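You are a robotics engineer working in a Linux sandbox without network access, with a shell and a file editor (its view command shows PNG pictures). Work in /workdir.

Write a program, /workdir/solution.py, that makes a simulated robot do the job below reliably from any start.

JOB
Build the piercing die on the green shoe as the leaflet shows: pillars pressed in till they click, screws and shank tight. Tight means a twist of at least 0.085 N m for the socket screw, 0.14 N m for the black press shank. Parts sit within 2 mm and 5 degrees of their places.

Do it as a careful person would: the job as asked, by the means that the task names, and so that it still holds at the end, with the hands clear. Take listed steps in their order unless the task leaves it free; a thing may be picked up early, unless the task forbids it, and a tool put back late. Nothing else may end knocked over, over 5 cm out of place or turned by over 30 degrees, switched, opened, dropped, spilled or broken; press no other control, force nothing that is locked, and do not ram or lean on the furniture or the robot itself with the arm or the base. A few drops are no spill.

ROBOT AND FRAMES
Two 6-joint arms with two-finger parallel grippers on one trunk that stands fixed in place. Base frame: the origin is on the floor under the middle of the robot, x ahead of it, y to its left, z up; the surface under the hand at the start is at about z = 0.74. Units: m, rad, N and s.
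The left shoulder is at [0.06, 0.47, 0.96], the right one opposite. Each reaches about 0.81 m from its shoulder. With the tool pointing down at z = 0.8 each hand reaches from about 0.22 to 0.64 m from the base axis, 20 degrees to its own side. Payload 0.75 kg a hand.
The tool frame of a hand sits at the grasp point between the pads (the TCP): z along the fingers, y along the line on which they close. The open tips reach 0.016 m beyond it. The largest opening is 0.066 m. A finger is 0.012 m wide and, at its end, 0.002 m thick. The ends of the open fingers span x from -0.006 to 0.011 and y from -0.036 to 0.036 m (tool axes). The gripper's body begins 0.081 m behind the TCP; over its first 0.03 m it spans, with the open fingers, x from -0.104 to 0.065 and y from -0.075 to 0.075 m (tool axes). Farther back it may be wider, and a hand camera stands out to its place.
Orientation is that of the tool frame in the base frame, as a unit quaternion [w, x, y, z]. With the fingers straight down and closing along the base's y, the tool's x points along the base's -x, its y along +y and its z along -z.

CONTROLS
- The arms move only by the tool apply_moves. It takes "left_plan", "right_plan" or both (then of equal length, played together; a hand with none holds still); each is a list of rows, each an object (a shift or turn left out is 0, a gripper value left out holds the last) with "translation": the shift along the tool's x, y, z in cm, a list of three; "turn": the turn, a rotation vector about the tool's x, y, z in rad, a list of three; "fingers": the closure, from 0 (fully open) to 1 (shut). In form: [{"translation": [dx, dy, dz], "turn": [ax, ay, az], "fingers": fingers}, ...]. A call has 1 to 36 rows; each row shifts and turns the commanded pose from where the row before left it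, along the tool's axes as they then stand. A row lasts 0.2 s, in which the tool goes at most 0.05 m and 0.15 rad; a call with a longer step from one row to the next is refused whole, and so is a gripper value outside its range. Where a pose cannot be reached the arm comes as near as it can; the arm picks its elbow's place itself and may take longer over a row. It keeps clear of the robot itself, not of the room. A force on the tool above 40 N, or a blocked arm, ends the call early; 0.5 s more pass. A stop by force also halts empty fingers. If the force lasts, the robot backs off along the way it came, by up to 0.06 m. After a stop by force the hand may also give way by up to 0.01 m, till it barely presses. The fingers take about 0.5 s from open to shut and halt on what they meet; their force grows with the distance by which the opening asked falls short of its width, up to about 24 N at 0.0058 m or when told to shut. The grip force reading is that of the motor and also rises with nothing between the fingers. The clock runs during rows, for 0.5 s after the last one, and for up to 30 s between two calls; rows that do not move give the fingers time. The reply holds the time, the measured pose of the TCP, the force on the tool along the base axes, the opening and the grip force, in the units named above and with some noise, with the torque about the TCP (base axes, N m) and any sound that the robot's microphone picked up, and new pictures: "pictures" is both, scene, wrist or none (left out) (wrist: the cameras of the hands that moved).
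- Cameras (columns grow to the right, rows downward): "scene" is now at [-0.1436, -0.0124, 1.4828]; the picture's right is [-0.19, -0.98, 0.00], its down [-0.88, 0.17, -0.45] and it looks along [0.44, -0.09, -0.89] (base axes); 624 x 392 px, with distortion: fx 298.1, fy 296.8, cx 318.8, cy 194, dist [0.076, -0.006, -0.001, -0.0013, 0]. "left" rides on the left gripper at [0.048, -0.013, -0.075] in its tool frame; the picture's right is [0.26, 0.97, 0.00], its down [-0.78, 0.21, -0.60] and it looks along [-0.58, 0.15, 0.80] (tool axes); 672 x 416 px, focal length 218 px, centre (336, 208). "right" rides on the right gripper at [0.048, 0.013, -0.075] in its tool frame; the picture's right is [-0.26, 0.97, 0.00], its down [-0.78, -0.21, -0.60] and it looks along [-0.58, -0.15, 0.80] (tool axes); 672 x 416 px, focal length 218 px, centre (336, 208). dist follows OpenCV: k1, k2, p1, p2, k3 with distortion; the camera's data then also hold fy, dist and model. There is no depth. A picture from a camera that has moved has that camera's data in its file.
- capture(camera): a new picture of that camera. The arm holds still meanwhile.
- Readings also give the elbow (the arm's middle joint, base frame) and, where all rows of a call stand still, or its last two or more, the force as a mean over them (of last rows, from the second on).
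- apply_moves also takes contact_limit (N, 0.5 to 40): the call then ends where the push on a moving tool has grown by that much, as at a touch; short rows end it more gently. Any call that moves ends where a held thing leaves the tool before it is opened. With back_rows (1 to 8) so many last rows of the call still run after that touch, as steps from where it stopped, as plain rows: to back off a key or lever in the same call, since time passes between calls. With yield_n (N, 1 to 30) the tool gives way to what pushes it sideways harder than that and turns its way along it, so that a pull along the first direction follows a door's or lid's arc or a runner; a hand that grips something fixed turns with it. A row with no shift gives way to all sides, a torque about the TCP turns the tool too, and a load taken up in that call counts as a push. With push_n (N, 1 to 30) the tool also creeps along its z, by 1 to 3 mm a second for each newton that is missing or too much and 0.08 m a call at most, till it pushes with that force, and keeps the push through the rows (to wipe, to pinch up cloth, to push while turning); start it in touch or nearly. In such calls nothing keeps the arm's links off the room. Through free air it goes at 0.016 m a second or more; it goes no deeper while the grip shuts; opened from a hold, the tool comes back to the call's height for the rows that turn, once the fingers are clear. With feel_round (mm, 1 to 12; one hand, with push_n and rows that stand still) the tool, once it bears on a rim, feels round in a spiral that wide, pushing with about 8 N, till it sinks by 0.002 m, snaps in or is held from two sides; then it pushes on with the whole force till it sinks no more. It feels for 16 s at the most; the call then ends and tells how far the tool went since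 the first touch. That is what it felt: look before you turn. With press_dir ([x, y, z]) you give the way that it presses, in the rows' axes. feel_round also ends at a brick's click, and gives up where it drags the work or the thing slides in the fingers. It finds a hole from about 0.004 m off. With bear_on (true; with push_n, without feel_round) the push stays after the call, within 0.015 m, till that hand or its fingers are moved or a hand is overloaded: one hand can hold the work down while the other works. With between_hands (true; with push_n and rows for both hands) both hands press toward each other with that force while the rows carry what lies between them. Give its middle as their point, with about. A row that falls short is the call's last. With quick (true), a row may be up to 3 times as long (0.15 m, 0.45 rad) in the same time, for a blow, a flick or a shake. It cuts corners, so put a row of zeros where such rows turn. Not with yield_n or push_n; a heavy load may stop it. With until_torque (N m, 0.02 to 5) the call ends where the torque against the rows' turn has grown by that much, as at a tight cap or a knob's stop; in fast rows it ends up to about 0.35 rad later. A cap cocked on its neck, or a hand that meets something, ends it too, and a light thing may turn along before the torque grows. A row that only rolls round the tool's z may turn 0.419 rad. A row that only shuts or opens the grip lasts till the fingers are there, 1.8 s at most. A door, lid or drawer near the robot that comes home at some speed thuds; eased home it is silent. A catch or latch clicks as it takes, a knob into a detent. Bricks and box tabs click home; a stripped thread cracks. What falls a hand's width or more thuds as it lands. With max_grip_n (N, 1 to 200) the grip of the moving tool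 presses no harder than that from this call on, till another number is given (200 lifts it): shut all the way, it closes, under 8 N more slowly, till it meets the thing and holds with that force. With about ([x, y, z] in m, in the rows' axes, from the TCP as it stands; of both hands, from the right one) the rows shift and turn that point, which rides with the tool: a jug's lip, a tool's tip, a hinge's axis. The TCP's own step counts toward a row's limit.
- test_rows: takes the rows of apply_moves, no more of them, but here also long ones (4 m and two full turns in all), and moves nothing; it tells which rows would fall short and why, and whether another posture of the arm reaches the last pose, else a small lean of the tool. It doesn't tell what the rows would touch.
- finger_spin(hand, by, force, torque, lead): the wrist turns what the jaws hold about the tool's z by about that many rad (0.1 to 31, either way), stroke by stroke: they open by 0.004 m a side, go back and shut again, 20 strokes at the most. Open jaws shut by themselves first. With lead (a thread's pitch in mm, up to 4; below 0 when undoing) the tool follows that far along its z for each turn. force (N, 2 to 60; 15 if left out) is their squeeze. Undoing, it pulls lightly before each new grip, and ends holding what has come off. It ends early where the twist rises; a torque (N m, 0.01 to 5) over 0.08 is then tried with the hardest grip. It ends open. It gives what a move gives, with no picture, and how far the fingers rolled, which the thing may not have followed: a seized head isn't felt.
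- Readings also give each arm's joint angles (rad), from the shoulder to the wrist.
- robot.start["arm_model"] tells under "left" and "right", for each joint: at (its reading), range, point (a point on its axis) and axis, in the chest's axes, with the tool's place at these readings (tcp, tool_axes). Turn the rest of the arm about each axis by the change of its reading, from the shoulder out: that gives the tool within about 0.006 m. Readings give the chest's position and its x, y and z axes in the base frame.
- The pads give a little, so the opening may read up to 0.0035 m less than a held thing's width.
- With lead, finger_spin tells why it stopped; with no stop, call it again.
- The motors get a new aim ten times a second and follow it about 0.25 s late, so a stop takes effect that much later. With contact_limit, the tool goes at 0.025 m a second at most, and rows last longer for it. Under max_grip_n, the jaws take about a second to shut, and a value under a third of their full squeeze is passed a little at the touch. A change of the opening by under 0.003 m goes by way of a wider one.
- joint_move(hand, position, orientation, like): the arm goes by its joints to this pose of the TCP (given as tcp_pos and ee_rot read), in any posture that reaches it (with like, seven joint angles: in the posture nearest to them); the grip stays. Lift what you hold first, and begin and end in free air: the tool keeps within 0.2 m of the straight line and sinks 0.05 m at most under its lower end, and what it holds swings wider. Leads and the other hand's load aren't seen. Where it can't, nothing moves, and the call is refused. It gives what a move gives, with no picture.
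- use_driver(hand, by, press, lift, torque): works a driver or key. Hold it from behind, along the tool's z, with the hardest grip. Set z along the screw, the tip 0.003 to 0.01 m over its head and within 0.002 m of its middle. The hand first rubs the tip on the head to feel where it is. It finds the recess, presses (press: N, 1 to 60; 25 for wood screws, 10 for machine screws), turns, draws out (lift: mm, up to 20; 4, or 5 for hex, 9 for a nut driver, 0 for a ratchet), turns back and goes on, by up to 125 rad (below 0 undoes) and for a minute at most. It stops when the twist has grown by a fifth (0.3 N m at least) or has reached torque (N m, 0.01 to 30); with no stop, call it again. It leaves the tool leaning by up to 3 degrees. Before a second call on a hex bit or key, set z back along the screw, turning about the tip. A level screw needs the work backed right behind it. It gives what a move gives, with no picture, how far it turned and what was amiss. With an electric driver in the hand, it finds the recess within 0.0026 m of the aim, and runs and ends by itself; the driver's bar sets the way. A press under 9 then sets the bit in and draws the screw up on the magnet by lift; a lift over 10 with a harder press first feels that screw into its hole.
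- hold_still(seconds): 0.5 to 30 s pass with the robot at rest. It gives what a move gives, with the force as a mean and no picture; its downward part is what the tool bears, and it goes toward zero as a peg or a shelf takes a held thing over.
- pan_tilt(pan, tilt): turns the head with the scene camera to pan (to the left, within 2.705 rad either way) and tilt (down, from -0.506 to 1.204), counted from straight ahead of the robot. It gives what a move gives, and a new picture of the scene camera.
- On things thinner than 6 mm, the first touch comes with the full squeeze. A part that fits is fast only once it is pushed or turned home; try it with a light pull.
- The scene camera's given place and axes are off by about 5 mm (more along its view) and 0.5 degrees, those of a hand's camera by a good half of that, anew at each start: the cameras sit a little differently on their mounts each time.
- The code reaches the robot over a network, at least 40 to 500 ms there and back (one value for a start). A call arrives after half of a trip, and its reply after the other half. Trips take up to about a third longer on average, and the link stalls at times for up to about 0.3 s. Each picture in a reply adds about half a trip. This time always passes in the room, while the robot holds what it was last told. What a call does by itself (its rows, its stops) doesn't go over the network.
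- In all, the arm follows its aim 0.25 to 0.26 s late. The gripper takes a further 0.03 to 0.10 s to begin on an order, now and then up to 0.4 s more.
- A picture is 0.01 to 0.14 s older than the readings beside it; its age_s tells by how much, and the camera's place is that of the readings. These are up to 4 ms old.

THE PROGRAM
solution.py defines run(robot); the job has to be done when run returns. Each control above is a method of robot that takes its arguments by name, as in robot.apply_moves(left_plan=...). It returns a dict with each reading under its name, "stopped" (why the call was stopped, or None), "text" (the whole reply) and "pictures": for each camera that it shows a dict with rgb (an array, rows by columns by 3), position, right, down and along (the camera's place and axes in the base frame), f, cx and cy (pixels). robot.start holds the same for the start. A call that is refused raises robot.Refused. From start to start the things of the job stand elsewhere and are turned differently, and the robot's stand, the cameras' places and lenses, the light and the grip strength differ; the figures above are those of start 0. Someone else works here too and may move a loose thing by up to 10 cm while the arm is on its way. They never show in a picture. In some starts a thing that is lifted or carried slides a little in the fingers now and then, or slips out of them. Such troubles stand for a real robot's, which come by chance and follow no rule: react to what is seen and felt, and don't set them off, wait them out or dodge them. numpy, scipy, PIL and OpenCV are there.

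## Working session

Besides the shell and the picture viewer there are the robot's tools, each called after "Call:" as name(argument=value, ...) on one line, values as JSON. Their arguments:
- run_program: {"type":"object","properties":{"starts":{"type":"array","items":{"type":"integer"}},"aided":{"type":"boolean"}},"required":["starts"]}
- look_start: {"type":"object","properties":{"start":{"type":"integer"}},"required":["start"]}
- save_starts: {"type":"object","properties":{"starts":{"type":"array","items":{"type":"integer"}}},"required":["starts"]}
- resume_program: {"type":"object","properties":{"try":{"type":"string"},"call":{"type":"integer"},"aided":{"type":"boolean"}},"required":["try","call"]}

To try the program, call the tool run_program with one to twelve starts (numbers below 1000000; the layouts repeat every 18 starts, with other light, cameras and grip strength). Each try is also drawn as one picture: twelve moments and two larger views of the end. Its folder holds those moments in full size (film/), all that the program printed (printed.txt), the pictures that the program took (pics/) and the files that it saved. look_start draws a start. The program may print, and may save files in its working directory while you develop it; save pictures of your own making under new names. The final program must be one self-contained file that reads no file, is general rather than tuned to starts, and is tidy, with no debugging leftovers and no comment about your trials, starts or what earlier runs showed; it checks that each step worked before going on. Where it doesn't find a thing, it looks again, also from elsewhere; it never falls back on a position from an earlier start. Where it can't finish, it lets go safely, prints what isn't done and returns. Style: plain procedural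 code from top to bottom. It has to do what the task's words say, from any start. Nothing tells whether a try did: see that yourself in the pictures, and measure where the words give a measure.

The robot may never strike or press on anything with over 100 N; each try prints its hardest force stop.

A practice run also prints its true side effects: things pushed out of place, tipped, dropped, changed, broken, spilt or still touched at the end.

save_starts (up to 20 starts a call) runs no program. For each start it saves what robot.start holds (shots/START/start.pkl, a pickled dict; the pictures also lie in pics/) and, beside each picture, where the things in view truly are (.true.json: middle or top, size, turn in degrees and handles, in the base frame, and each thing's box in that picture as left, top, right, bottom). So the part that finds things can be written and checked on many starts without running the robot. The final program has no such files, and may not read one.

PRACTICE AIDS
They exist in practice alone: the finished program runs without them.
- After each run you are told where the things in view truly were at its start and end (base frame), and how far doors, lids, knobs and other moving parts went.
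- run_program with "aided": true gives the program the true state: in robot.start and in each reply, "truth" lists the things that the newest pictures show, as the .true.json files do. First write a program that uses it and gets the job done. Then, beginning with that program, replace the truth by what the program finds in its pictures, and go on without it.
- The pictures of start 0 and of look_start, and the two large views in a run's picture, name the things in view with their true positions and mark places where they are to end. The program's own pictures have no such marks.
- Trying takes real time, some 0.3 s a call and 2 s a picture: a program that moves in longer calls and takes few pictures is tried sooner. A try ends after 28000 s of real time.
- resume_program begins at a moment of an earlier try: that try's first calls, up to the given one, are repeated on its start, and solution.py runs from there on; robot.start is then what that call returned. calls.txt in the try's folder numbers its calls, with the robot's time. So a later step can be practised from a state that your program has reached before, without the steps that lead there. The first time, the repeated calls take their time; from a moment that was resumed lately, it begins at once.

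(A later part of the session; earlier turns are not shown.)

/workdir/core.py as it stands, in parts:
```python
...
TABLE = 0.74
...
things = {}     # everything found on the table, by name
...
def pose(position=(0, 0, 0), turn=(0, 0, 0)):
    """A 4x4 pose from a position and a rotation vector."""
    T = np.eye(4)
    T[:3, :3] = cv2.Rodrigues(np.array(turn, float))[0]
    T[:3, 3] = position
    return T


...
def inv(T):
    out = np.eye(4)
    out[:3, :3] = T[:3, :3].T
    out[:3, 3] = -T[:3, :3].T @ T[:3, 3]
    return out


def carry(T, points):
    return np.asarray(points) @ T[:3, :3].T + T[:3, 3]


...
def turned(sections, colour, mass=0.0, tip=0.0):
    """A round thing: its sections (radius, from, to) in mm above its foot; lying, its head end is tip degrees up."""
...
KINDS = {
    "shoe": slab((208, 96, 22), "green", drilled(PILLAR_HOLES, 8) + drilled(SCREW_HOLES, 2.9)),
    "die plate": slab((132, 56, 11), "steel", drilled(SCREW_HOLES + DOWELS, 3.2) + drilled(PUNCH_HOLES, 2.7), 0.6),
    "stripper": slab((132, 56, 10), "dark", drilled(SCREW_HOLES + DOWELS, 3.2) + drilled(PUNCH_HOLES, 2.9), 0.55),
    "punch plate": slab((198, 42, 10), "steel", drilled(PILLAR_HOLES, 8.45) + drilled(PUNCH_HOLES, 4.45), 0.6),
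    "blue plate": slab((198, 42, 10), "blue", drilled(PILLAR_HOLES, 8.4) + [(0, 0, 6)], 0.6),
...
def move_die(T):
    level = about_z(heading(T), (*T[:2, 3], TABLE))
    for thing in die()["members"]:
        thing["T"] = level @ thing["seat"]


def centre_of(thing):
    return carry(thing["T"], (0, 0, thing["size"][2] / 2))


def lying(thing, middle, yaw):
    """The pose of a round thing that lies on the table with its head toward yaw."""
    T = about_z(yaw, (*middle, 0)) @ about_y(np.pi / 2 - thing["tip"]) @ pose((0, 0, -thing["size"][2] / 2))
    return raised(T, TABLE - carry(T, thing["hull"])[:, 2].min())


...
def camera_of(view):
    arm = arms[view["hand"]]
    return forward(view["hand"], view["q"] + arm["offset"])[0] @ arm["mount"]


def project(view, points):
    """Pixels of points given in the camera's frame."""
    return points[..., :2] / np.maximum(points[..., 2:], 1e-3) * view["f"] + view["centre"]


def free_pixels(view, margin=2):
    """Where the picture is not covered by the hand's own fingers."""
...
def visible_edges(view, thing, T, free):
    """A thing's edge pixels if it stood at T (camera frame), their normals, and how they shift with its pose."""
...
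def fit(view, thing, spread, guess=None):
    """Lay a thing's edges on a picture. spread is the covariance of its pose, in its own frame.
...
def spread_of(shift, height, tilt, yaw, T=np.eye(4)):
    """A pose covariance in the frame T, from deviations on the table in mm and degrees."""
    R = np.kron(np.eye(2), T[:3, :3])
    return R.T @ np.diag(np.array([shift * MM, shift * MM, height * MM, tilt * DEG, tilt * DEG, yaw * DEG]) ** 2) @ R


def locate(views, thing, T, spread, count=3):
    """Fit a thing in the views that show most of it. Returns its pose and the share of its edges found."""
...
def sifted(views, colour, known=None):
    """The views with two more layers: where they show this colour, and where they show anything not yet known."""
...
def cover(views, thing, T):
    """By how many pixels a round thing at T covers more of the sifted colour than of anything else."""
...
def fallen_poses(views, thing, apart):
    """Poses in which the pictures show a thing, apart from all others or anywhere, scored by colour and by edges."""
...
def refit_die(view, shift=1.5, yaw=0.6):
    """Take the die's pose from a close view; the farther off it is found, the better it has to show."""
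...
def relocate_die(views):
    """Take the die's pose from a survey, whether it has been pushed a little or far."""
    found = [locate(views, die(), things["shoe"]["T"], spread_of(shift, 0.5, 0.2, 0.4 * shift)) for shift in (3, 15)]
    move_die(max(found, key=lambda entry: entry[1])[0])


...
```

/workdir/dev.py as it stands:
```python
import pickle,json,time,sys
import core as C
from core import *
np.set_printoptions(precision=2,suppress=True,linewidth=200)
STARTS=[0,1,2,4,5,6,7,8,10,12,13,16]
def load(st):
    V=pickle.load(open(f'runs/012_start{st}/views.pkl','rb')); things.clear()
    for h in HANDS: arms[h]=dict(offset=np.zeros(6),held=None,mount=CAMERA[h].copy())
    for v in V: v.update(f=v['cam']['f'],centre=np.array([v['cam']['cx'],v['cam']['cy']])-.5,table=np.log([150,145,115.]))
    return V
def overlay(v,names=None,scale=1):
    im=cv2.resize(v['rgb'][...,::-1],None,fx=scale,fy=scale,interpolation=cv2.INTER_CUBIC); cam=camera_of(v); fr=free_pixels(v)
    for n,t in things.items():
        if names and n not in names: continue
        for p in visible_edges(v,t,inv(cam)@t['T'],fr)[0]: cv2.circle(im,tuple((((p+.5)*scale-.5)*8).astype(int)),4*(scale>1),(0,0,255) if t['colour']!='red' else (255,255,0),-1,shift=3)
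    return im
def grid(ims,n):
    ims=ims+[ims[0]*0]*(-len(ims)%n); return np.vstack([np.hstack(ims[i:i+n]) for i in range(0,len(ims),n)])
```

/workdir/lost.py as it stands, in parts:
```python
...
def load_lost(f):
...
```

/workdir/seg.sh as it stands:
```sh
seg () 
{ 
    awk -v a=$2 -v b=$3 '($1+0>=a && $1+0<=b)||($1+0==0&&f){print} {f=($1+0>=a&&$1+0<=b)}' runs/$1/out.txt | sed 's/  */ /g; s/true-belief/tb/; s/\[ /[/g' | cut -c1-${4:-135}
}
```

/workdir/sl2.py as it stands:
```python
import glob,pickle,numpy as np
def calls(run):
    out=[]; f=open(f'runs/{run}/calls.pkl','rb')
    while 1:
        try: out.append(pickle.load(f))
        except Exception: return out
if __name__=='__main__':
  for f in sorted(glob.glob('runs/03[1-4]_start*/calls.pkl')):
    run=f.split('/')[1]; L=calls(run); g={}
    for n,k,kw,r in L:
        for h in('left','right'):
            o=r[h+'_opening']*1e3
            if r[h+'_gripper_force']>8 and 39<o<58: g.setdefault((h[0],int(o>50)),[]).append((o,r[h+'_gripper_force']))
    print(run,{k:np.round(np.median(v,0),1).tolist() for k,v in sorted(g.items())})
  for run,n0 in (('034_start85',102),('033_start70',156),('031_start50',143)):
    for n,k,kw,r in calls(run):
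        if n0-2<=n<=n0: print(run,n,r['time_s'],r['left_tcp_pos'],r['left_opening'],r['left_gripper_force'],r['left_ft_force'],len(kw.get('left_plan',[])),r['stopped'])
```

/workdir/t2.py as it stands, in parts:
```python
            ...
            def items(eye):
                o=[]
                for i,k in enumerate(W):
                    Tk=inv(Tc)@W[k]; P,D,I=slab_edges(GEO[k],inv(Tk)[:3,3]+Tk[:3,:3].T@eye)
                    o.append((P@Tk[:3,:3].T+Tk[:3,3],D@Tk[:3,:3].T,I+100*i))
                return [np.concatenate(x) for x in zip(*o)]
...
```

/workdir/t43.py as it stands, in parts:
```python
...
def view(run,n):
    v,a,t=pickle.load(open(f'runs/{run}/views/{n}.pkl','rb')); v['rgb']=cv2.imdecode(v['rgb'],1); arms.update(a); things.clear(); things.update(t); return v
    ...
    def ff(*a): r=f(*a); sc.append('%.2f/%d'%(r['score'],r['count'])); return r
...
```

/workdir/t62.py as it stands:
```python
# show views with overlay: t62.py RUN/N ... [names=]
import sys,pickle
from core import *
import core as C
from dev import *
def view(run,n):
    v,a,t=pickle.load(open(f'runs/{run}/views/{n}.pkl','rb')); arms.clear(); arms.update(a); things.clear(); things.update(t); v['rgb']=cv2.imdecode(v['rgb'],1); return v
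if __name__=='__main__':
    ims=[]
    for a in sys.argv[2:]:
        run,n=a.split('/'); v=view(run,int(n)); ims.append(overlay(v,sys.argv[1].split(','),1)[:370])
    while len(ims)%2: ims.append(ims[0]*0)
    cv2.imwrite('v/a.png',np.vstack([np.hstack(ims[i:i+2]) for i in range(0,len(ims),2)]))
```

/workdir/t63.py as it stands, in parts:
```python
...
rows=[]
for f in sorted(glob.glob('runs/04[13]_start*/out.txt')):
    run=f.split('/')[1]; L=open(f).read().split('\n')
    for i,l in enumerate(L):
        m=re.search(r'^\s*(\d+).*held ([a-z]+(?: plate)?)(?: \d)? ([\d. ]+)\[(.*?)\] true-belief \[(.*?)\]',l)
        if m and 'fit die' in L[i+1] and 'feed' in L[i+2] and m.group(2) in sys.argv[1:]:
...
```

```bash
cd /workdir; cat lost.py; grep -E "found (shank|screw|punch [0-9]|pillar)" runs/0[34]*/out.txt | grep -E "tilt (8|9)[0-9] true" | sed 's/runs\///; s/\/out.txt//; s/  */ /g; s/true-belief/tb/; s/z\[.*//' | cut -c1-110
```

```text
"""offline test of look_for on logged losses"""
import glob,sys,os,copy
from dev import *
from sl2 import calls
TRUE={'blue plate':'pressure plate','punch':'piercing punch'}
def load_lost(f):
    run=f.split('/')[1]; name,places,a,t,tt,n=pickle.load(open(f,'rb'))
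    arms.update(a); things.clear(); things.update(t); table_top.update(tt)
    ns=sorted(int(os.path.basename(g)[:-4]) for g in glob.glob(f'runs/{run}/views/*.pkl')); ns=[k for k in ns if k>n][:24]
    if len(ns)<24: return None
    V=[]
    for k in ns:
        v=pickle.load(open(f'runs/{run}/views/{k}.pkl','rb'))[0]; v['rgb']=cv2.imdecode(v['rgb'],1); V.append(v)
    kind=TRUE.get(kind_of(name),kind_of(name)); tr={}
    for k,_,_,r in calls(run):
        if k in ns:
            for x in r.get('truth',[]):
                if kind in x['name']: tr[x['name'],tuple(np.round(x['centre'],2))]=x
    others=[centre_of(th) for k,th in things.items() if k!=name and kind_of(k)==kind_of(name)]
    tr=[x for x in tr.values() if all(np.linalg.norm(o-x['centre'])>.012 for o in others)]
    return name,places,V,tr
if __name__=='__main__':
    of=C.fallen_poses; seen=[]
    def ff(*a): r=of(*a); seen.append(sorted([round(float(s),2) for T,s in r])[::-1]); return r
    C.fallen_poses=ff
    fs=[f for a in sys.argv[1:] for f in sorted(glob.glob(f'runs/{a}.pkl'))]
    for f in fs:
        L=load_lost(f)
        if not L: continue
        name,places,V,tr=L; C.survey=lambda again:V; t0=time.time()
        try: C.look_for(name,places,0); c=centre_of(things[name]); o='err %s tilt %.0f yaw %.0f'%(np.round(min([(c-x['centre'])*1e3 for x in tr],key=np.linalg.norm,default=c*1e3)),np.arccos(things[name]['T'][2,2])/DEG,heading(things[name]['T'])/DEG)
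        except Trouble as e: o=str(e)
        print(f[5:-4],name,[(np.round(np.array(x['centre'])*1e3).astype(int).tolist(),x.get('tilt_deg',x.get('tilt')),x.get('turn_deg',x.get('yaw'))) for x in tr][:2],o,seen,'%.0fs'%(time.time()-t0),flush=True); seen.clear()
034_start55: 518 1428 found punch 2 [547. 260. 745.] tilt 85 tb [22.2 10.4 31.7] 
034_start77: 335 981 found screw 1 [431. -69. 744.] tilt 86 tb [-1.9 5.7 -0.3] 
034_start77: 393 1186 found screw 1 [579. 272. 744.] tilt 86 tb [-207.2 -247.3 27.5] 
034_start77: 421 1318 found screw 1 [573. 283. 745.] tilt 86 tb [-201.3 -258.3 27.1] 
034_start77: 449 1450 found screw 1 [580. 266. 745.] tilt 86 tb [-207.7 -241.4 27.4] 
034_start77: 477 1585 found screw 1 [606. 215. 744.] tilt 86 tb [-234.3 -190.2 28. ] 
034_start77: 505 1718 found screw 1 [639. 155. 745.] tilt 86 tb [-266.7 -129.8 27.4] 
034_start77: 533 1852 found screw 1 [583. 263. 745.] tilt 86 tb [-210.7 -238.2 27. ] 
034_start79: 406 1146 found pillar 1 [438. 181. 751.] tilt 92 tb [-3.2 -4.1 -0.5] 
034_start81: 354 1072 found pillar 1 [437. 89. 751.] tilt 93 tb [ 0. -2.1 -0.5] 
035_start97: 921 2592 found shank [576. -40. 752.] tilt 90 tb [-4.6 -3.3 1. ] 
035_start97: 949 2721 found shank [576. -40. 752.] tilt 90 tb [-4.7 -3.3 1.1] 
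035_start97: 977 2854 found shank [576. -40. 752.] tilt 90 tb [-4.7 -3.4 0.6] 
035_start97:1005 2987 found shank [576. -40. 752.] tilt 90 tb [-5. -3.2 1.2] 
035_start97:1033 3120 found shank [576. -40. 752.] tilt 90 tb [-4.7 -3. 0.6] 
035_start97:1061 3250 found shank [576. -40. 752.] tilt 90 tb [-5. -3.5 1. ] 
035_start97:1089 3383 found shank [576. -40. 752.] tilt 90 tb [-4.7 -3.1 0.6] 
035_start97:1117 3514 found shank [575. -40. 753.] tilt 90 tb [-4.5 -2.7 0.4] 
041_start127: 382 918 found screw 1 [ 456. -458. 745.] tilt 86 tb [ 4.6 0.2 -1.2] 
043_start153: 804 1891 found shank [ 517. -266. 752.] tilt 90 tb [ -4.2 -11.1 0.5] 
```

```bash
cd /workdir; cat > t64.py <<'E'
"""which way round does a fallen round part lie"""
from lost import *
from t43 import view
ol=C.locate
def test(f):
    L=load_lost(f)
    if not L: return
    name,places,V,tr=L
    if 'sections' not in things[name] or 'spring' in name: return
    tr=[x for x in tr if 70<x.get('tilt_deg',x.get('tilt'))<110 and .74<x['centre'][2]<.76]
    if not tr: return
    x=tr[0]; thing=things.pop(name); C.relocate_die(V); W=sifted(V,thing['colour'])
    found=sorted(fallen_poses(V,thing,True)+fallen_poses(V,thing,False),key=lambda e:-e[1])
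    found=[e for e in found if np.linalg.norm(centre_of(dict(thing,T=e[0]))-x['centre'])<.03][:2]
    print(f[5:-4],name,x['centre'],x.get('turn_deg',x.get('yaw')))
    for T,s in found:
        c=centre_of(dict(thing,T=T)); yaw=np.arctan2(T[1,2],T[0,2]); o=[]
        for turn in (0,np.pi):
            G=lying(thing,c[:2],yaw+turn); G,sc=locate(W,thing,G,spread_of(4,.7,.3,4,G),6)
            o.append('yaw %.0f s%.2f cov %.0f err %s'%(np.arctan2(G[1,2],G[0,2])/DEG,sc,cover(W,thing,G),np.round((centre_of(dict(thing,T=G))-x['centre'])*1e3)[:2]))
        print('   %.2f'%s,*o,sep=' | ')
for a in sys.argv[1:]:
    for f in sorted(glob.glob(f'runs/{a}.pkl')): test(f)
E
ls runs/0*/lost_*.pkl | wc -l; nproc; for r in $(ls runs/0*/lost_*.pkl | sed 's/runs\///; s/.pkl//' ); do echo $r; done | xargs -P 4 -n 8 timeout 500 python t64.py 2>&1 | tail -70
```

```text
161
2
034_start81/lost_295 pillar 1 [0.437, 0.087, 0.75] -169.0
   0.74 | yaw 104 s0.60 cov 4917 err [-0.  2.] | yaw -74 s0.43 cov 1142 err [7. 0.]
   0.67 | yaw 107 s0.52 cov 4292 err [-2.  2.] | yaw -77 s0.39 cov 2813 err [-3.  0.]
034_start81/lost_326 pillar 1 [0.437, 0.087, 0.75] -169.0
   0.75 | yaw 103 s0.60 cov 4289 err [1. 2.] | yaw -74 s0.45 cov 2032 err [-4.  2.]
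   0.74 | yaw 105 s0.57 cov 4281 err [-0.  2.] | yaw -73 s0.45 cov 2041 err [-4.  2.]
034_start77/lost_477 screw 1 [0.367, -0.408, 0.744] 64.0
034_start77/lost_505 screw 1 [0.367, -0.408, 0.744] 64.0
   0.55 | yaw 152 s0.56 cov -316 err [-1. -4.] | yaw -25 s0.64 cov -313 err [-3. -5.]
034_start79/lost_375 pillar 1 [0.435, 0.177, 0.75] -169.0
   0.72 | yaw 106 s0.56 cov 4010 err [3. 4.] | yaw -73 s0.37 cov 3419 err [2. 7.]
   0.71 | yaw 106 s0.56 cov 4010 err [3. 4.] | yaw -73 s0.36 cov 3427 err [2. 7.]
035_start97/lost_977 shank [0.571, -0.043, 0.753] -115.0
   0.87 | yaw -24 s0.71 cov 4139 err [5. 3.] | yaw 156 s0.73 cov 4099 err [14. -0.]
   0.87 | yaw -24 s0.71 cov 4139 err [5. 3.] | yaw 156 s0.73 cov 4098 err [14. -0.]
034_start77/lost_305 screw 1 [0.429, -0.063, 0.744] -73.0
   0.76 | yaw 16 s0.70 cov -225 err [ 2. -6.] | yaw -166 s0.64 cov -263 err [ 4. -5.]
   0.75 | yaw 15 s0.69 cov -229 err [ 2. -6.] | yaw -167 s0.62 cov -266 err [ 4. -5.]
034_start77/lost_363 screw 1 [0.367, -0.408, 0.744] 64.0
   0.59 | yaw 153 s0.59 cov -309 err [-1. -4.] | yaw -24 s0.66 cov -316 err [-3. -5.]
034_start77/lost_393 screw 1 [0.367, -0.408, 0.744] 64.0
034_start77/lost_421 screw 1 [0.367, -0.408, 0.744] 64.0
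034_start77/lost_449 screw 1 [0.367, -0.408, 0.744] 64.0
041_start127/lost_343 screw 1 [0.461, -0.458, 0.744] 97.0
   0.63 | yaw 170 s0.62 cov -139 err [-3.  2.] | yaw -3 s0.68 cov -122 err [-5. -0.]
   0.62 | yaw 169 s0.63 cov -137 err [-3.  2.] | yaw -5 s0.65 cov -121 err [-5. -0.]
043_start153/lost_774 shank [0.513, -0.277, 0.753] 175.0
   0.79 | yaw -93 s0.66 cov 2055 err [ 4. 11.] | yaw 88 s0.77 cov 2335 err [3. 2.]
   0.79 | yaw -93 s0.65 cov 2042 err [ 4. 11.] | yaw 88 s0.76 cov 2336 err [3. 2.]
035_start97/lost_890 shank [0.571, -0.043, 0.753] -115.0
   0.84 | yaw -25 s0.68 cov 4186 err [5. 3.] | yaw 155 s0.71 cov 4074 err [13. -1.]
   0.84 | yaw -25 s0.68 cov 4187 err [5. 3.] | yaw 155 s0.71 cov 4074 err [13. -1.]
035_start97/lost_921 shank [0.571, -0.043, 0.753] -115.0
   0.86 | yaw -24 s0.70 cov 4147 err [5. 3.] | yaw 156 s0.73 cov 4047 err [13. -1.]
   0.86 | yaw -24 s0.70 cov 4148 err [5. 3.] | yaw 156 s0.72 cov 4045 err [13. -1.]
035_start97/lost_949 shank [0.571, -0.043, 0.753] -115.0
   0.87 | yaw -24 s0.71 cov 4242 err [5. 3.] | yaw 156 s0.72 cov 4175 err [13. -0.]
   0.86 | yaw -24 s0.71 cov 4236 err [5. 4.] | yaw 156 s0.72 cov 4175 err [13. -0.]
035_start97/lost_1005 shank [0.571, -0.043, 0.753] -115.0
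   0.87 | yaw -24 s0.71 cov 4140 err [5. 3.] | yaw 156 s0.74 cov 4101 err [13. -1.]
   0.86 | yaw -24 s0.71 cov 4140 err [5. 3.] | yaw 156 s0.74 cov 4101 err [13. -1.]
035_start97/lost_1033 shank [0.571, -0.043, 0.753] -115.0
   0.85 | yaw -24 s0.69 cov 4314 err [5. 3.] | yaw 156 s0.72 cov 4228 err [14. -0.]
   0.85 | yaw -24 s0.70 cov 4313 err [5. 3.] | yaw 156 s0.72 cov 4232 err [14. -0.]
035_start97/lost_1061 shank [0.571, -0.043, 0.753] -115.0
   0.87 | yaw -24 s0.71 cov 4255 err [5. 3.] | yaw 156 s0.72 cov 4241 err [13. -0.]
   0.86 | yaw -24 s0.71 cov 4257 err [5. 3.] | yaw 156 s0.72 cov 4241 err [13. -0.]
035_start97/lost_1089 shank [0.571, -0.043, 0.753] -115.0
   0.87 | yaw -24 s0.71 cov 4144 err [5. 3.] | yaw 156 s0.72 cov 4095 err [13. -1.]
   0.87 | yaw -24 s0.72 cov 4136 err [4. 3.] | yaw 156 s0.72 cov 4094 err [13. -1.]
```

```bash
cd /workdir; . seg.sh; seg 043_start160 195 262 125 | cut -c1-125 | sed 's/tz[-0-9.]* //' | head -75
```

```text
 195 477 fit die s0.85 n235 [0.2 1.2 0.2] tb [1.3 2.9 11. ] z
 195 477 fit die plate s0.96 n243 [-0. 1.8 1.8 -0.3 -0.5 -0.1] tb [2.3 1. -2.3] z[0.762, 0.773] tilt 0 yaw 89.0
 195 477 = off_seat 1.8
 195 477 = off_seat 1.8
 195 477 == STATE step 1 stripper
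 195 477 bring stripper [0. 0. 33.] 0.0 None
 195 477 pick_up stripper left c0.6 lean 5
 198 483 fit stripper s0.92 n264 [0.4 -0. 0.1 -0. -0.2 -0.2] tb [0.6 0.7 -0.1] z[0.76, 0.77] tilt 0 yaw -112.0
 203 490 draw_out left [475.4 212.2 760.1]
 204 492 = move [-219.9 120.6 40.3] tilt 0.3 F[1. -1. -13.] o55.8
 205 493 held stripper 0.87 [-0.3 0.3 -0.4 -0.2 -0.2 0. ] tb [0.6 0.7 0.6] z[0.78, 0.791] tilt 0 yaw -112.0
 205 493 set_down left [0. 0. 33.] True
 208 499 held stripper 0.87 [0. 0.1 -0.1 -0.1 -0. -0. ] tb [1.3 -0.1 -2.3] z[0.801, 0.813] tilt 1 yaw -91.0
 208 499 fit die s0.96 n42 [-0. -1. -0.2] tb [1.3 3.9 11. ] z
 208 499 feed left [351.7 -5.9 773. ] 10.5
 211 502 = trim [1.3 0.5 45.8] tilt 0.4 F[7. -10. 7.] o55.8
 212 504 = dip 5.3 [1.5 0.6 45.7] tilt 0.5 F[4. -8. 10.] o55.8
 213 508 = stir 2.0 2.5 [2.6 -1.2 45.7] tilt 0.4 F[-1. 0. 5.] o55.8
 214 510 = dip 4.0 [2.6 -1.2 45.6] tilt 0.5 F[0. 0. 8.] o55.8
 215 516 = stir 3.0 2.5 [3.3 0.9 45.8] tilt 1.2 F[-2. 3. 3.] o55.8
 216 517 = dip 4.0 [2.9 0.5 45.7] tilt 1.1 F[-4. 7. 4.] o55.8
 216 517 = feed 12.7
 216 517 draw_out left [351.7 -5.9 773. ]
 217 518 = move [3.2 2.5 62.6] tilt 1.6 F[4. -6. -12.] o55.8
 220 522 held stripper 0.86 [0. 0.1 0.2 0.1 0.4 0. ] tb [1. 0.4 -1.7] z[0.799, 0.811] tilt 1 yaw -91.0
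 220 522 fit die s0.91 n42 [-0. -0.2 0. ] tb [1.4 4.1 11. ] z
 220 522 feed left [351.6 -6.1 773. ] 10.5
 223 525 = trim [0.3 1.1 45.9] tilt 0.5 F[-4. 5. 2.] o55.8
 224 527 = dip 5.4 [0.8 1.3 45.9] tilt 0.6 F[-1. 0. 9.] o55.8
 225 531 = stir 2.0 2.5 [0.9 1.2 45.7] tilt 0.4 F[-1. 2. 5.] o55.8
 226 533 = dip 4.0 [0.9 1.2 45.7] tilt 0.4 F[-1. 1. 7.] o55.8
 227 538 = stir 3.0 2.5 [0.8 -0.6 45.6] tilt 0.2 F[-8. 12. 1.] o55.8
 228 540 = dip 4.0 [0.9 -0.5 45.5] tilt 0.3 F[7. -11. 11.] o55.8
 228 540 = feed 12.5
 228 540 draw_out left [351.6 -6.1 773. ]
 229 541 = move [1.3 1.3 62.9] tilt 0.9 F[4. -3. -13.] o55.8
 232 545 held stripper 0.86 [0. -0.1 0.1 0.1 0.1 -0.1] tb [1.5 0.8 -2. ] z[0.802, 0.814] tilt 1 yaw -91.0
 232 545 fit die s0.93 n43 [-0. -0.4 -0.1] tb [2.4 4.5 11. ] z
 232 545 feed left [351.6 -6.5 773. ] 10.5
 235 548 = trim [0.4 0.4 46.2] tilt 0.3 F[-2. 4. -0.] o55.8
 236 550 = dip 5.7 [0.6 0.6 45.9] tilt 0.4 F[-4. 7. 5.] o55.8
 237 554 = stir 2.0 2.5 [1. -0.3 46. ] tilt 0.2 F[-5. 6. 3.] o55.8
 238 556 = dip 4.0 [0.9 -0.2 46. ] tilt 0.2 F[-9. 13. 4.] o55.8
 239 562 = stir 3.0 2.5 [0. -0.6 45.8] tilt 0.3 F[3. -6. 7.] o55.8
 240 563 = dip 4.0 [0. -0.6 45.9] tilt 0.3 F[-4. 5. 5.] o55.8
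 240 563 = feed 12.9
 240 563 draw_out left [351.6 -6.5 773. ]
 241 564 = move [-0.7 0.5 61.8] tilt 0.5 F[0. -1. -14.] o55.8
 244 568 held stripper 0.87 [-0. -0.1 0.1 0. -0.4 0. ] tb [1.9 0.7 -1.8] z[0.798, 0.81] tilt 1 yaw -92.0
 244 568 fit die s0.95 n45 [-0.1 -0. 0. ] tb [2.5 4.5 11. ] z
 244 568 feed left [351.5 -6.5 773. ] 10.5
 246 571 = trim [1.1 0.3 46.8] tilt 0.1 F[-5. 6. -0.] o55.8
 247 572 = dip 6.3 [2. 1. 46.1] tilt 0.3 F[-9. 15. 4.] o55.8
 248 577 = stir 2.0 2.5 [1.3 1.7 45.9] tilt 0.3 F[-4. 6. 0.] o55.8
 249 578 = dip 4.0 [1.2 1.3 45.9] tilt 0.2 F[0. -1. 5.] o55.8
 250 584 = stir 3.0 2.5 [1.6 -1. 45.7] tilt 0.4 F[0. 1. 7.] o55.8
 251 585 = dip 4.0 [1.7 -1. 45.8] tilt 0.3 F[6. -9. 9.] o55.8
 251 585 = feed 12.8
 251 585 draw_out left [351.5 -6.5 773. ]
 252 587 = move [2.3 0.4 62.9] tilt 0.3 F[3. -4. -12.] o55.8
 255 590 held stripper 0.85 [-0. -0. 0.1 -0. -0.5 0.1] tb [1.3 -0.2 -2.1] z[0.801, 0.811] tilt 0 yaw -92.0
 255 590 fit die s0.95 n44 [0. 0.1 -0. ] tb [2.5 4.4 11. ] z
 255 590 feed left [351.5 -6.4 773. ] 10.5
 258 594 = trim [0.1 0.8 46. ] tilt 0.3 F[-3. 5. 4.] o55.8
 259 595 = dip 5.5 [0.7 0.9 46. ] tilt 0.4 F[-1. 4. 8.] o55.8
 260 600 = stir 2.0 2.5 [0.3 0.1 45.9] tilt 0.4 F[-4. 7. 5.] o55.8
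 261 601 = dip 4.0 [0.6 0.2 45.9] tilt 0.4 F[3. -5. 10.] o55.8
 262 607 = stir 3.0 2.5 [1.1 0. 45.9] tilt 0.4 F[-9. 12. 4.] o55.8
```

```bash
cd /workdir; . seg.sh; seg 043_start160 262 420 125 | grep -E "held|fit die|= feed|#|^[a-z]|set_down" | sed 's/tz[-0-9.]* //; s/z\[.*//' | cut -c1-130 | head -60; python t62.py "shoe,die plate,stripper,dowel 1,dowel 2" 043_start160/195 043_start160/208
```

```text
 263 608 = feed 12.9
 267 614 held stripper 0.85 [-0. -0.1 0. -0. -0.1 -0.2] tb [1.7 0.7 -2.3] 
 267 614 fit die s0.94 n46 [0.1 -0.1 -0. ] tb [2.4 4.5 11. ] z
 275 632 = feed 12.7
stripper does not go in
 276 633 set_down left [475. 212.3 760. ] False
 279 639 held stripper 0.86 [-0.1 -0.1 0.2 0.1 -0.9 0.1] tb [0.8 1.2 0.5] 
 283 644 = feed -0.0
 294 660 held stripper 0.86 [-0.6 0.1 -0.2 -0.1 -0.1 -0. ] tb [0.5 1. 0.3] 
 294 660 set_down left [0. 0. 33.] True
 297 666 held stripper 0.87 [0. 0.2 -0.1 0. -0. -0. ] tb [1.2 0.2 -2.2] 
 297 666 fit die s0.95 n42 [0.1 -0.1 -0.1] tb [2.3 4.6 11. ] z
 305 684 = feed 13.0
 309 689 held stripper 0.86 [0. 0. 0.1 0. 0.3 0.1] tb [1.9 0.1 -2.1] 
 309 689 fit die s0.92 n43 [-0.1 0.1 -0. ] tb [2.4 4.5 11. ] z
 316 706 = feed 13.1
 320 711 held stripper 0.87 [0. -0. -0.1 0. 0.2 -0.1] tb [1.1 0.4 -1.7] 
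 320 711 fit die s0.91 n45 [-0. -0.2 0. ] tb [2.4 4.6 11. ] z
 328 729 = feed 12.6
 332 734 held stripper 0.86 [0. -0. 0. 0. -0.1 0. ] tb [1.3 -0.1 -1.7] 
 332 734 fit die s0.96 n43 [0. -0. 0.] tb [2.4 4.6 11. ] z
 339 751 = feed 12.9
 343 756 held stripper 0.87 [-0. -0.1 0. -0. 0. 0. ] tb [1.2 0.4 -1.5] 
 343 756 fit die s0.93 n44 [0.2 -0.1 0.1] tb [2.2 4.8 11. ] z
 350 773 = feed 12.9
 354 778 held stripper 0.87 [-0. 0. -0.1 0.1 0.4 -0.1] tb [1.8 -0.2 -1.8] 
 354 778 fit die s0.92 n41 [-0.2 0.3 -0.1] tb [2.3 3.4 11. ] z
 362 796 = feed 12.8
stripper does not go in
 363 798 set_down left [475. 212.3 760. ] False
 366 804 held stripper 0.86 [-0.1 -0. 0.1 -0. 0.1 0.1] tb [0.1 0.9 0.6] 
 370 808 = feed 0.3
 382 831 held stripper 0.86 [1. -0.6 0.2 -0.2 -0.1 -0. ] tb [-0.3 2. -0.3] 
 382 831 set_down left [0. 0. 33.] True
 386 843 held stripper 0.86 [0. -0.2 -0.2 0.1 -0.1 -0. ] tb [1.2 -0.4 -1.6] 
 386 843 fit die s0.96 n42 [-0.1 0.1 0.1] tb [2.4 3.4 11. ] z
 394 861 = feed 12.9
 398 866 held stripper 0.87 [-0. -0.2 -0.1 -0. 0.1 0. ] tb [1.1 0.7 -2.5] 
 398 866 fit die s0.91 n46 [0.3 -0.3 0. ] tb [2.1 3.7 11. ] z
 406 884 = feed 13.0
 410 890 held stripper 0.87 [-0. 0.1 -0. -0. 0.3 -0. ] tb [1.5 -0.5 -2.5] 
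 410 890 fit die s0.96 n42 [-0.2 0.2 -0. ] tb [2.3 3.5 11. ] z
```

View /workdir/v/a.png

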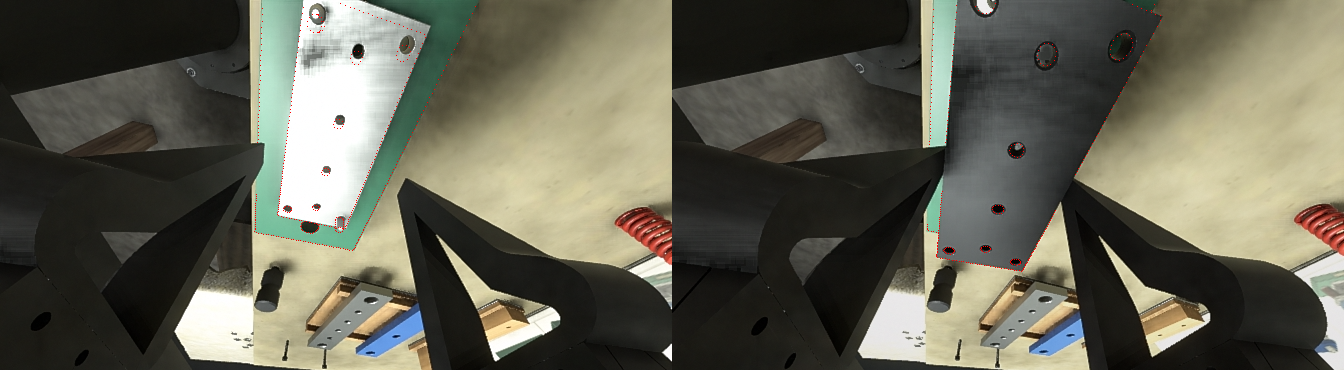

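```bash
cd /workdir; cat > t65.py <<'E'
"""die fit with a freer height"""
import glob,re,sys,os
from t43 import view
from dev import *
np.set_printoptions(precision=2,suppress=True,linewidth=200)
rows={}
so=C.spread_of
for f in sorted(glob.glob(f'runs/{sys.argv[1]}_start*/out.txt')):
    run=f.split('/')[1]; L=open(f).read().split('\n')
    for i,l in enumerate(L):
        m=re.search(r'^\s*(\d+).*fit die (?:s[\d.]+ n\d+ )+\[(.*?)\] true-belief \[(.*?)\]',l)
        if not m or not os.path.exists(f'runs/{run}/views/{m.group(1)}.pkl'): continue
        h=re.search(r'held ([a-z]+(?: plate)?)(?: \d)? ([\d. ]+)\[(.*?)\] true-belief \[(.*?)\]',L[i-1])
        n=re.search(r'fit ([a-z]+(?: plate)?)',L[i+1])
        if not h and not n: continue
        v=view(run,int(m.group(1))); T0=things['shoe']['T']
        true=T0[:2,3]*1e3+np.array(m.group(2).split(),float)[:2]+np.array(m.group(3).split(),float)[:2]
        if h: true-=np.array(h.group(4).split(),float)[:2]
        out=[]
        for sz,st in ((.5,.15),(1.5,.15),(1.5,.4)):
            C.spread_of=lambda a,b,c,d,T=np.eye(4):so(a,sz,st,d,T); move_die(T0); sc=[]; ff=C.fit
            def g(*a): r=ff(*a); sc.append(r['score']); return r
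            C.fit=g; C.refit_die(v); C.fit=ff
            out+=[max(sc),np.linalg.norm(things['shoe']['T'][:2,3]*1e3-true)]
        rows.setdefault(('held '+h.group(1)) if h else 'after '+n.group(1),[]).append(out)
for k,r in sorted(rows.items()):
    r=np.array(r); print('%-18s'%k,len(r),'score',r[:,::2].mean(0),'min',r[:,::2].min(0),*(('rms',np.sqrt((r[:,1::2]**2).mean(0)),'max',r[:,1::2].max(0)) if 'held' in k else ()))
E
(python t65.py 043 > v/o1.txt &  python t65.py 041 > v/o2.txt; wait); cat v/o1.txt v/o2.txt
```

```text
after blue plate   9 score [0.77 0.81 0.83] min [0.67 0.71 0.82]
after die          27 score [0.85 0.85 0.86] min [0.69 0.69 0.7 ]
after die plate    10 score [0.9  0.9  0.91] min [0.85 0.85 0.88]
after pillar       20 score [0.81 0.82 0.82] min [0.74 0.73 0.74]
after punch        37 score [0.78 0.78 0.78] min [0.68 0.67 0.67]
after punch plate  9 score [0.85 0.85 0.85] min [0.83 0.83 0.82]
after screw        19 score [0.82 0.82 0.83] min [0.73 0.73 0.73]
after shank        10 score [0.75 0.75 0.76] min [0.7 0.7 0.7]
after spring       18 score [0.76 0.76 0.77] min [0.63 0.63 0.66]
after stripper     9 score [0.88 0.89 0.89] min [0.86 0.85 0.86]
held blue plate    9 score [0.92 0.92 0.92] min [0.53 0.55 0.53] rms [1.06 1.06 1.05] max [2.01 1.99 1.97]
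held die plate     11 score [0.92 0.92 0.93] min [0.83 0.84 0.84] rms [1.78 1.74 1.8 ] max [4.   3.78 3.77]
held pillar        21 score [0.79 0.79 0.8 ] min [0.68 0.68 0.7 ] rms [1.25 1.23 1.2 ] max [1.88 1.95 1.93]
held punch         38 score [0.77 0.78 0.78] min [0.66 0.68 0.68] rms [1.07 0.93 0.98] max [2.4  1.93 2.16]
held punch plate   9 score [0.91 0.91 0.91] min [0.58 0.58 0.57] rms [1.26 1.25 1.25] max [2.18 2.2  2.18]
held screw         19 score [0.8  0.8  0.81] min [0.71 0.71 0.71] rms [0.93 0.94 1.02] max [2.05 2.16 2.08]
held shank         14 score [0.81 0.81 0.81] min [0.71 0.73 0.71] rms [1.   0.9  0.94] max [2.17 1.7  1.81]
held spring        18 score [0.77 0.77 0.78] min [0.67 0.67 0.68] rms [1.37 1.32 1.33] max [3.21 2.92 2.9 ]
held stripper      26 score [0.92 0.92 0.93] min [0.77 0.79 0.82] rms [3.34 3.25 3.23] max [4.83 4.63 4.7 ]
after blue plate   8 score [0.78 0.79 0.79] min [0.7  0.72 0.74]
after die          26 score [0.85 0.85 0.86] min [0.74 0.73 0.76]
after die plate    11 score [0.88 0.88 0.89] min [0.83 0.83 0.86]
after pillar       18 score [0.81 0.82 0.82] min [0.7 0.7 0.7]
after punch        32 score [0.76 0.76 0.76] min [0.63 0.64 0.65]
after punch plate  8 score [0.85 0.85 0.86] min [0.82 0.83 0.84]
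after screw        20 score [0.85 0.85 0.85] min [0.74 0.74 0.74]
after shank        8 score [0.79 0.79 0.79] min [0.71 0.72 0.73]
after spring       18 score [0.79 0.79 0.8 ] min [0.7 0.7 0.7]
after stripper     10 score [0.88 0.89 0.9 ] min [0.82 0.85 0.86]
held blue plate    8 score [0.95 0.95 0.95] min [0.93 0.93 0.93] rms [1.17 1.17 1.17] max [1.78 1.78 1.78]
held die plate     11 score [0.88 0.9  0.91] min [0.76 0.76 0.76] rms [1.52 1.58 1.52] max [2.76 2.78 2.7 ]
held pillar        19 score [0.77 0.77 0.78] min [0.68 0.68 0.69] rms [1.16 1.1  1.1 ] max [1.86 1.74 1.7 ]
held punch         38 score [0.76 0.76 0.77] min [0.61 0.62 0.62] rms [1.46 1.28 1.32] max [3.43 3.16 3.3 ]
held punch plate   8 score [0.9  0.91 0.91] min [0.6  0.6  0.67] rms [0.9  0.88 0.86] max [1.44 1.4  1.4 ]
held screw         32 score [0.82 0.83 0.84] min [0.72 0.72 0.72] rms [1.48 1.49 1.52] max [2.68 2.7  2.74]
held shank         8 score [0.79 0.79 0.79] min [0.68 0.69 0.69] rms [1.28 1.31 1.3 ] max [2.31 2.35 2.21]
held spring        17 score [0.82 0.82 0.82] min [0.76 0.76 0.76] rms [1.59 1.6  1.57] max [2.94 2.96 2.88]
held stripper      10 score [0.86 0.89 0.9 ] min [0.74 0.76 0.77] rms [1.48 1.28 1.26] max [3.74 3.31 3.19]
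```

```bash
cd /workdir; cat > t66.py <<'E'
import glob,sys,os
from t43 import view
from dev import *
run='043_start157'; ns=sorted(int(os.path.basename(g)[:-4]) for g in glob.glob(f'runs/{run}/views/*.pkl')); ns=[n for n in ns if n<=48]
V=[view(run,n) for n in ns]; th=dict(KINDS['shank'],T=pose((.551,.030,TABLE))); ims=[]
T,s=locate(V[:24],th,th['T'],spread_of(2.4,.7,.3,.01)); print(T[:3,3],s); th['T']=T
shown=[len(visible_edges(v,th,inv(camera_of(v))@T,free_pixels(v))[0]) for v in V]
for i in np.argsort(shown)[::-1][:6]:
    v=V[i]; r=fit(v,th,spread_of(1,.7,.3,.01)); print(ns[i],shown[i],round(r['score'],2))
    things['x']=dict(th,T=r['T']); u=project(v,carry(inv(camera_of(v))@T,(0,0,.025))).astype(int); s=3
    crop=lambda im:np.pad(im,((200,200),(200,200),(0,0)))[(u[1]-38)*s+200:(u[1]+38)*s+200,(u[0]-38)*s+200:(u[0]+38)*s+200]
    ims.append(np.vstack([crop(overlay(v,['y'],s)),crop(overlay(v,['x'],s))])); del things['x']
cv2.imwrite('v/a.png',np.hstack(ims))
E
python t66.py; grep -h "likeliest shank" runs/04[013]*/out.txt | sed 's/np.float64//g; s/.*shank//' | tr -d '() ' | tr '\n' ' '; grep -h "likeliest screw" runs/04[013]*/out.txt | sed 's/np.float64//g; s/.*screw .//' | tr -d '() ' | tr '\n' ' '
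```

```text
[0.6 0.  0.7] 0.6220259145109334
45 86 0.56
39 83 0.61
33 83 0.67
8 60 0.65
22 54 0.65
9 53 0.6
[0.83] [0.77,0.29] [0.86] [0.78,0.38,0.38,0.38] [0.86] [0.72,0.32] [0.81,0.41] [0.82,0.57,0.33] [0.86] [0.73] [0.83,0.71,0.24,0.23] [0.75,0.01] [0.78] [0.8,0.31] [0.8] [0.72] [0.77] [0.79,0.73,0.66,0.49] [0.71,0.7] [0.75,0.42,0.37,0.31] [0.85] [0.76] [0.78,0.78,0.35] [0.78,0.34,0.31,0.3] [0.79,0.73,0.72,0.71] [0.84,0.74] [0.74] [0.71,0.68] [0.73,0.28] [0.89,0.88,0.38,0.3] [0.88,0.39,0.3] [0.79,0.72,0.4] [0.72,0.4] [0.86,0.82] [0.82] [0.87,0.86,0.53,0.49] [0.86,0.53,0.49,0.34] [0.9,0.66,0.43,0.39] [0.75,0.4,0.38,0.23] [0.89,0.86] [0.86] [0.84,0.7,0.21] [0.71,0.21] [0.83,0.83,0.42] [0.83,0.42,0.38,0.0] [0.86,0.77,0.36] [0.77,0.35] [0.88,0.81] [0.81] [0.85,0.77] [0.77] [0.81,0.76,0.38] [0.76,0.37] [0.85,0.81] [0.81] [0.87,0.86] [0.86,0.36] [0.82,0.81,0.46] [0.81,0.44] [0.81,0.78,0.4,0.36] [0.8,0.4,0.38] [0.9,0.86] [0.86] [0.83,0.78] [0.78] 
```

View /workdir/v/a.png

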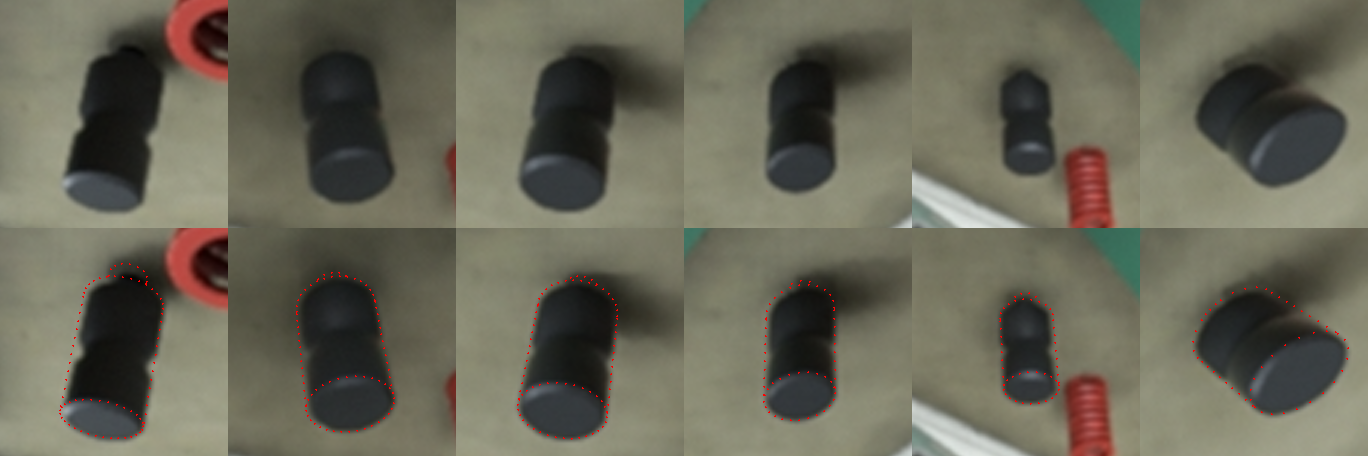

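```bash
cd /workdir; cat > t67.py <<'E'
import glob,re,sys,os
from t43 import view
from dev import *
VAR={'now':[(6,0,9.5),(12.5,9.5,49.5)],'r12':[(6,0,9.5),(12,9.5,49.5)],'r12b':[(5.5,0.5,10),(12,10,49.3)],'r11.7':[(5.5,0.5,10.5),(11.7,10.5,49.3)],'r12c':[(5.5,0,11),(12,11,49.5)],'groove':[(5.5,0,10.5),(12.2,10.5,25),(10.5,25,31),(12.2,31,49.5)]}
R={}
for f in sorted(glob.glob('runs/04[13]_start*/out.txt')):
    run=f.split('/')[1]; L=open(f).read().split('\n'); todo=[]
    for i,l in enumerate(L):
        m=re.search(r'^\s*(\d+)\s+\d+\s+(fit|held) shank s?([\d.]+) ',l)
        if m and float(m.group(3))>.5 and '153' not in run: todo.append((int(m.group(1)),m.group(2)+(' die' if 'fit die' in L[i-1] else '')))
    for n,k in todo:
        v=view(run,n); T=things.pop('shank')['T']; o=[]
        for s in VAR.values():
            r=fit(v,dict(turned(s,'dark'),T=T),spread_of(3,.7 if k=='fit' else 3,.3,.1)); o.append((r['score'],(r['T']-T)[2,3]*1e3))
        R.setdefault(k,[]).append(o)
V=[view('043_start157',n) for n in (45,39,33,8,22,9)]
R['157']=[[(fit(v,dict(turned(s,'dark'),T=pose((.551,.03,TABLE))),spread_of(2,.7,.3,.1))['score'],0) for s in VAR.values()] for v in V]
print(list(VAR))
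for k,r in R.items(): r=np.array(r); print(k,len(r),r[...,0].mean(0),r[...,0].min(0),r[...,1].mean(0))
E
python t67.py
```

```text
['now', 'r12', 'r12b', 'r11.7', 'r12c', 'groove']
fit 19 [0.8 0.8 0.8 0.7 0.8 0.7] [0.6 0.7 0.7 0.6 0.6 0.6] [-0.4  0.1  0.2  0.3  0.2  0. ]
held 36 [0.9 0.8 0.8 0.8 0.8 0.7] [0.6 0.6 0.6 0.6 0.5 0.4] [-0.7  0.8  1.3  2.1  1.2  0.3]
fit die 17 [0.9 0.9 0.9 0.8 0.9 0.7] [0.7 0.8 0.8 0.8 0.8 0.6] [-2.3  0.6  1.1  2.5  1.3 -0.2]
157 6 [0.3 0.5 0.5 0.6 0.5 0.4] [0.1 0.3 0.4 0.4 0.4 0.3] [0. 0. 0. 0. 0. 0.]
```

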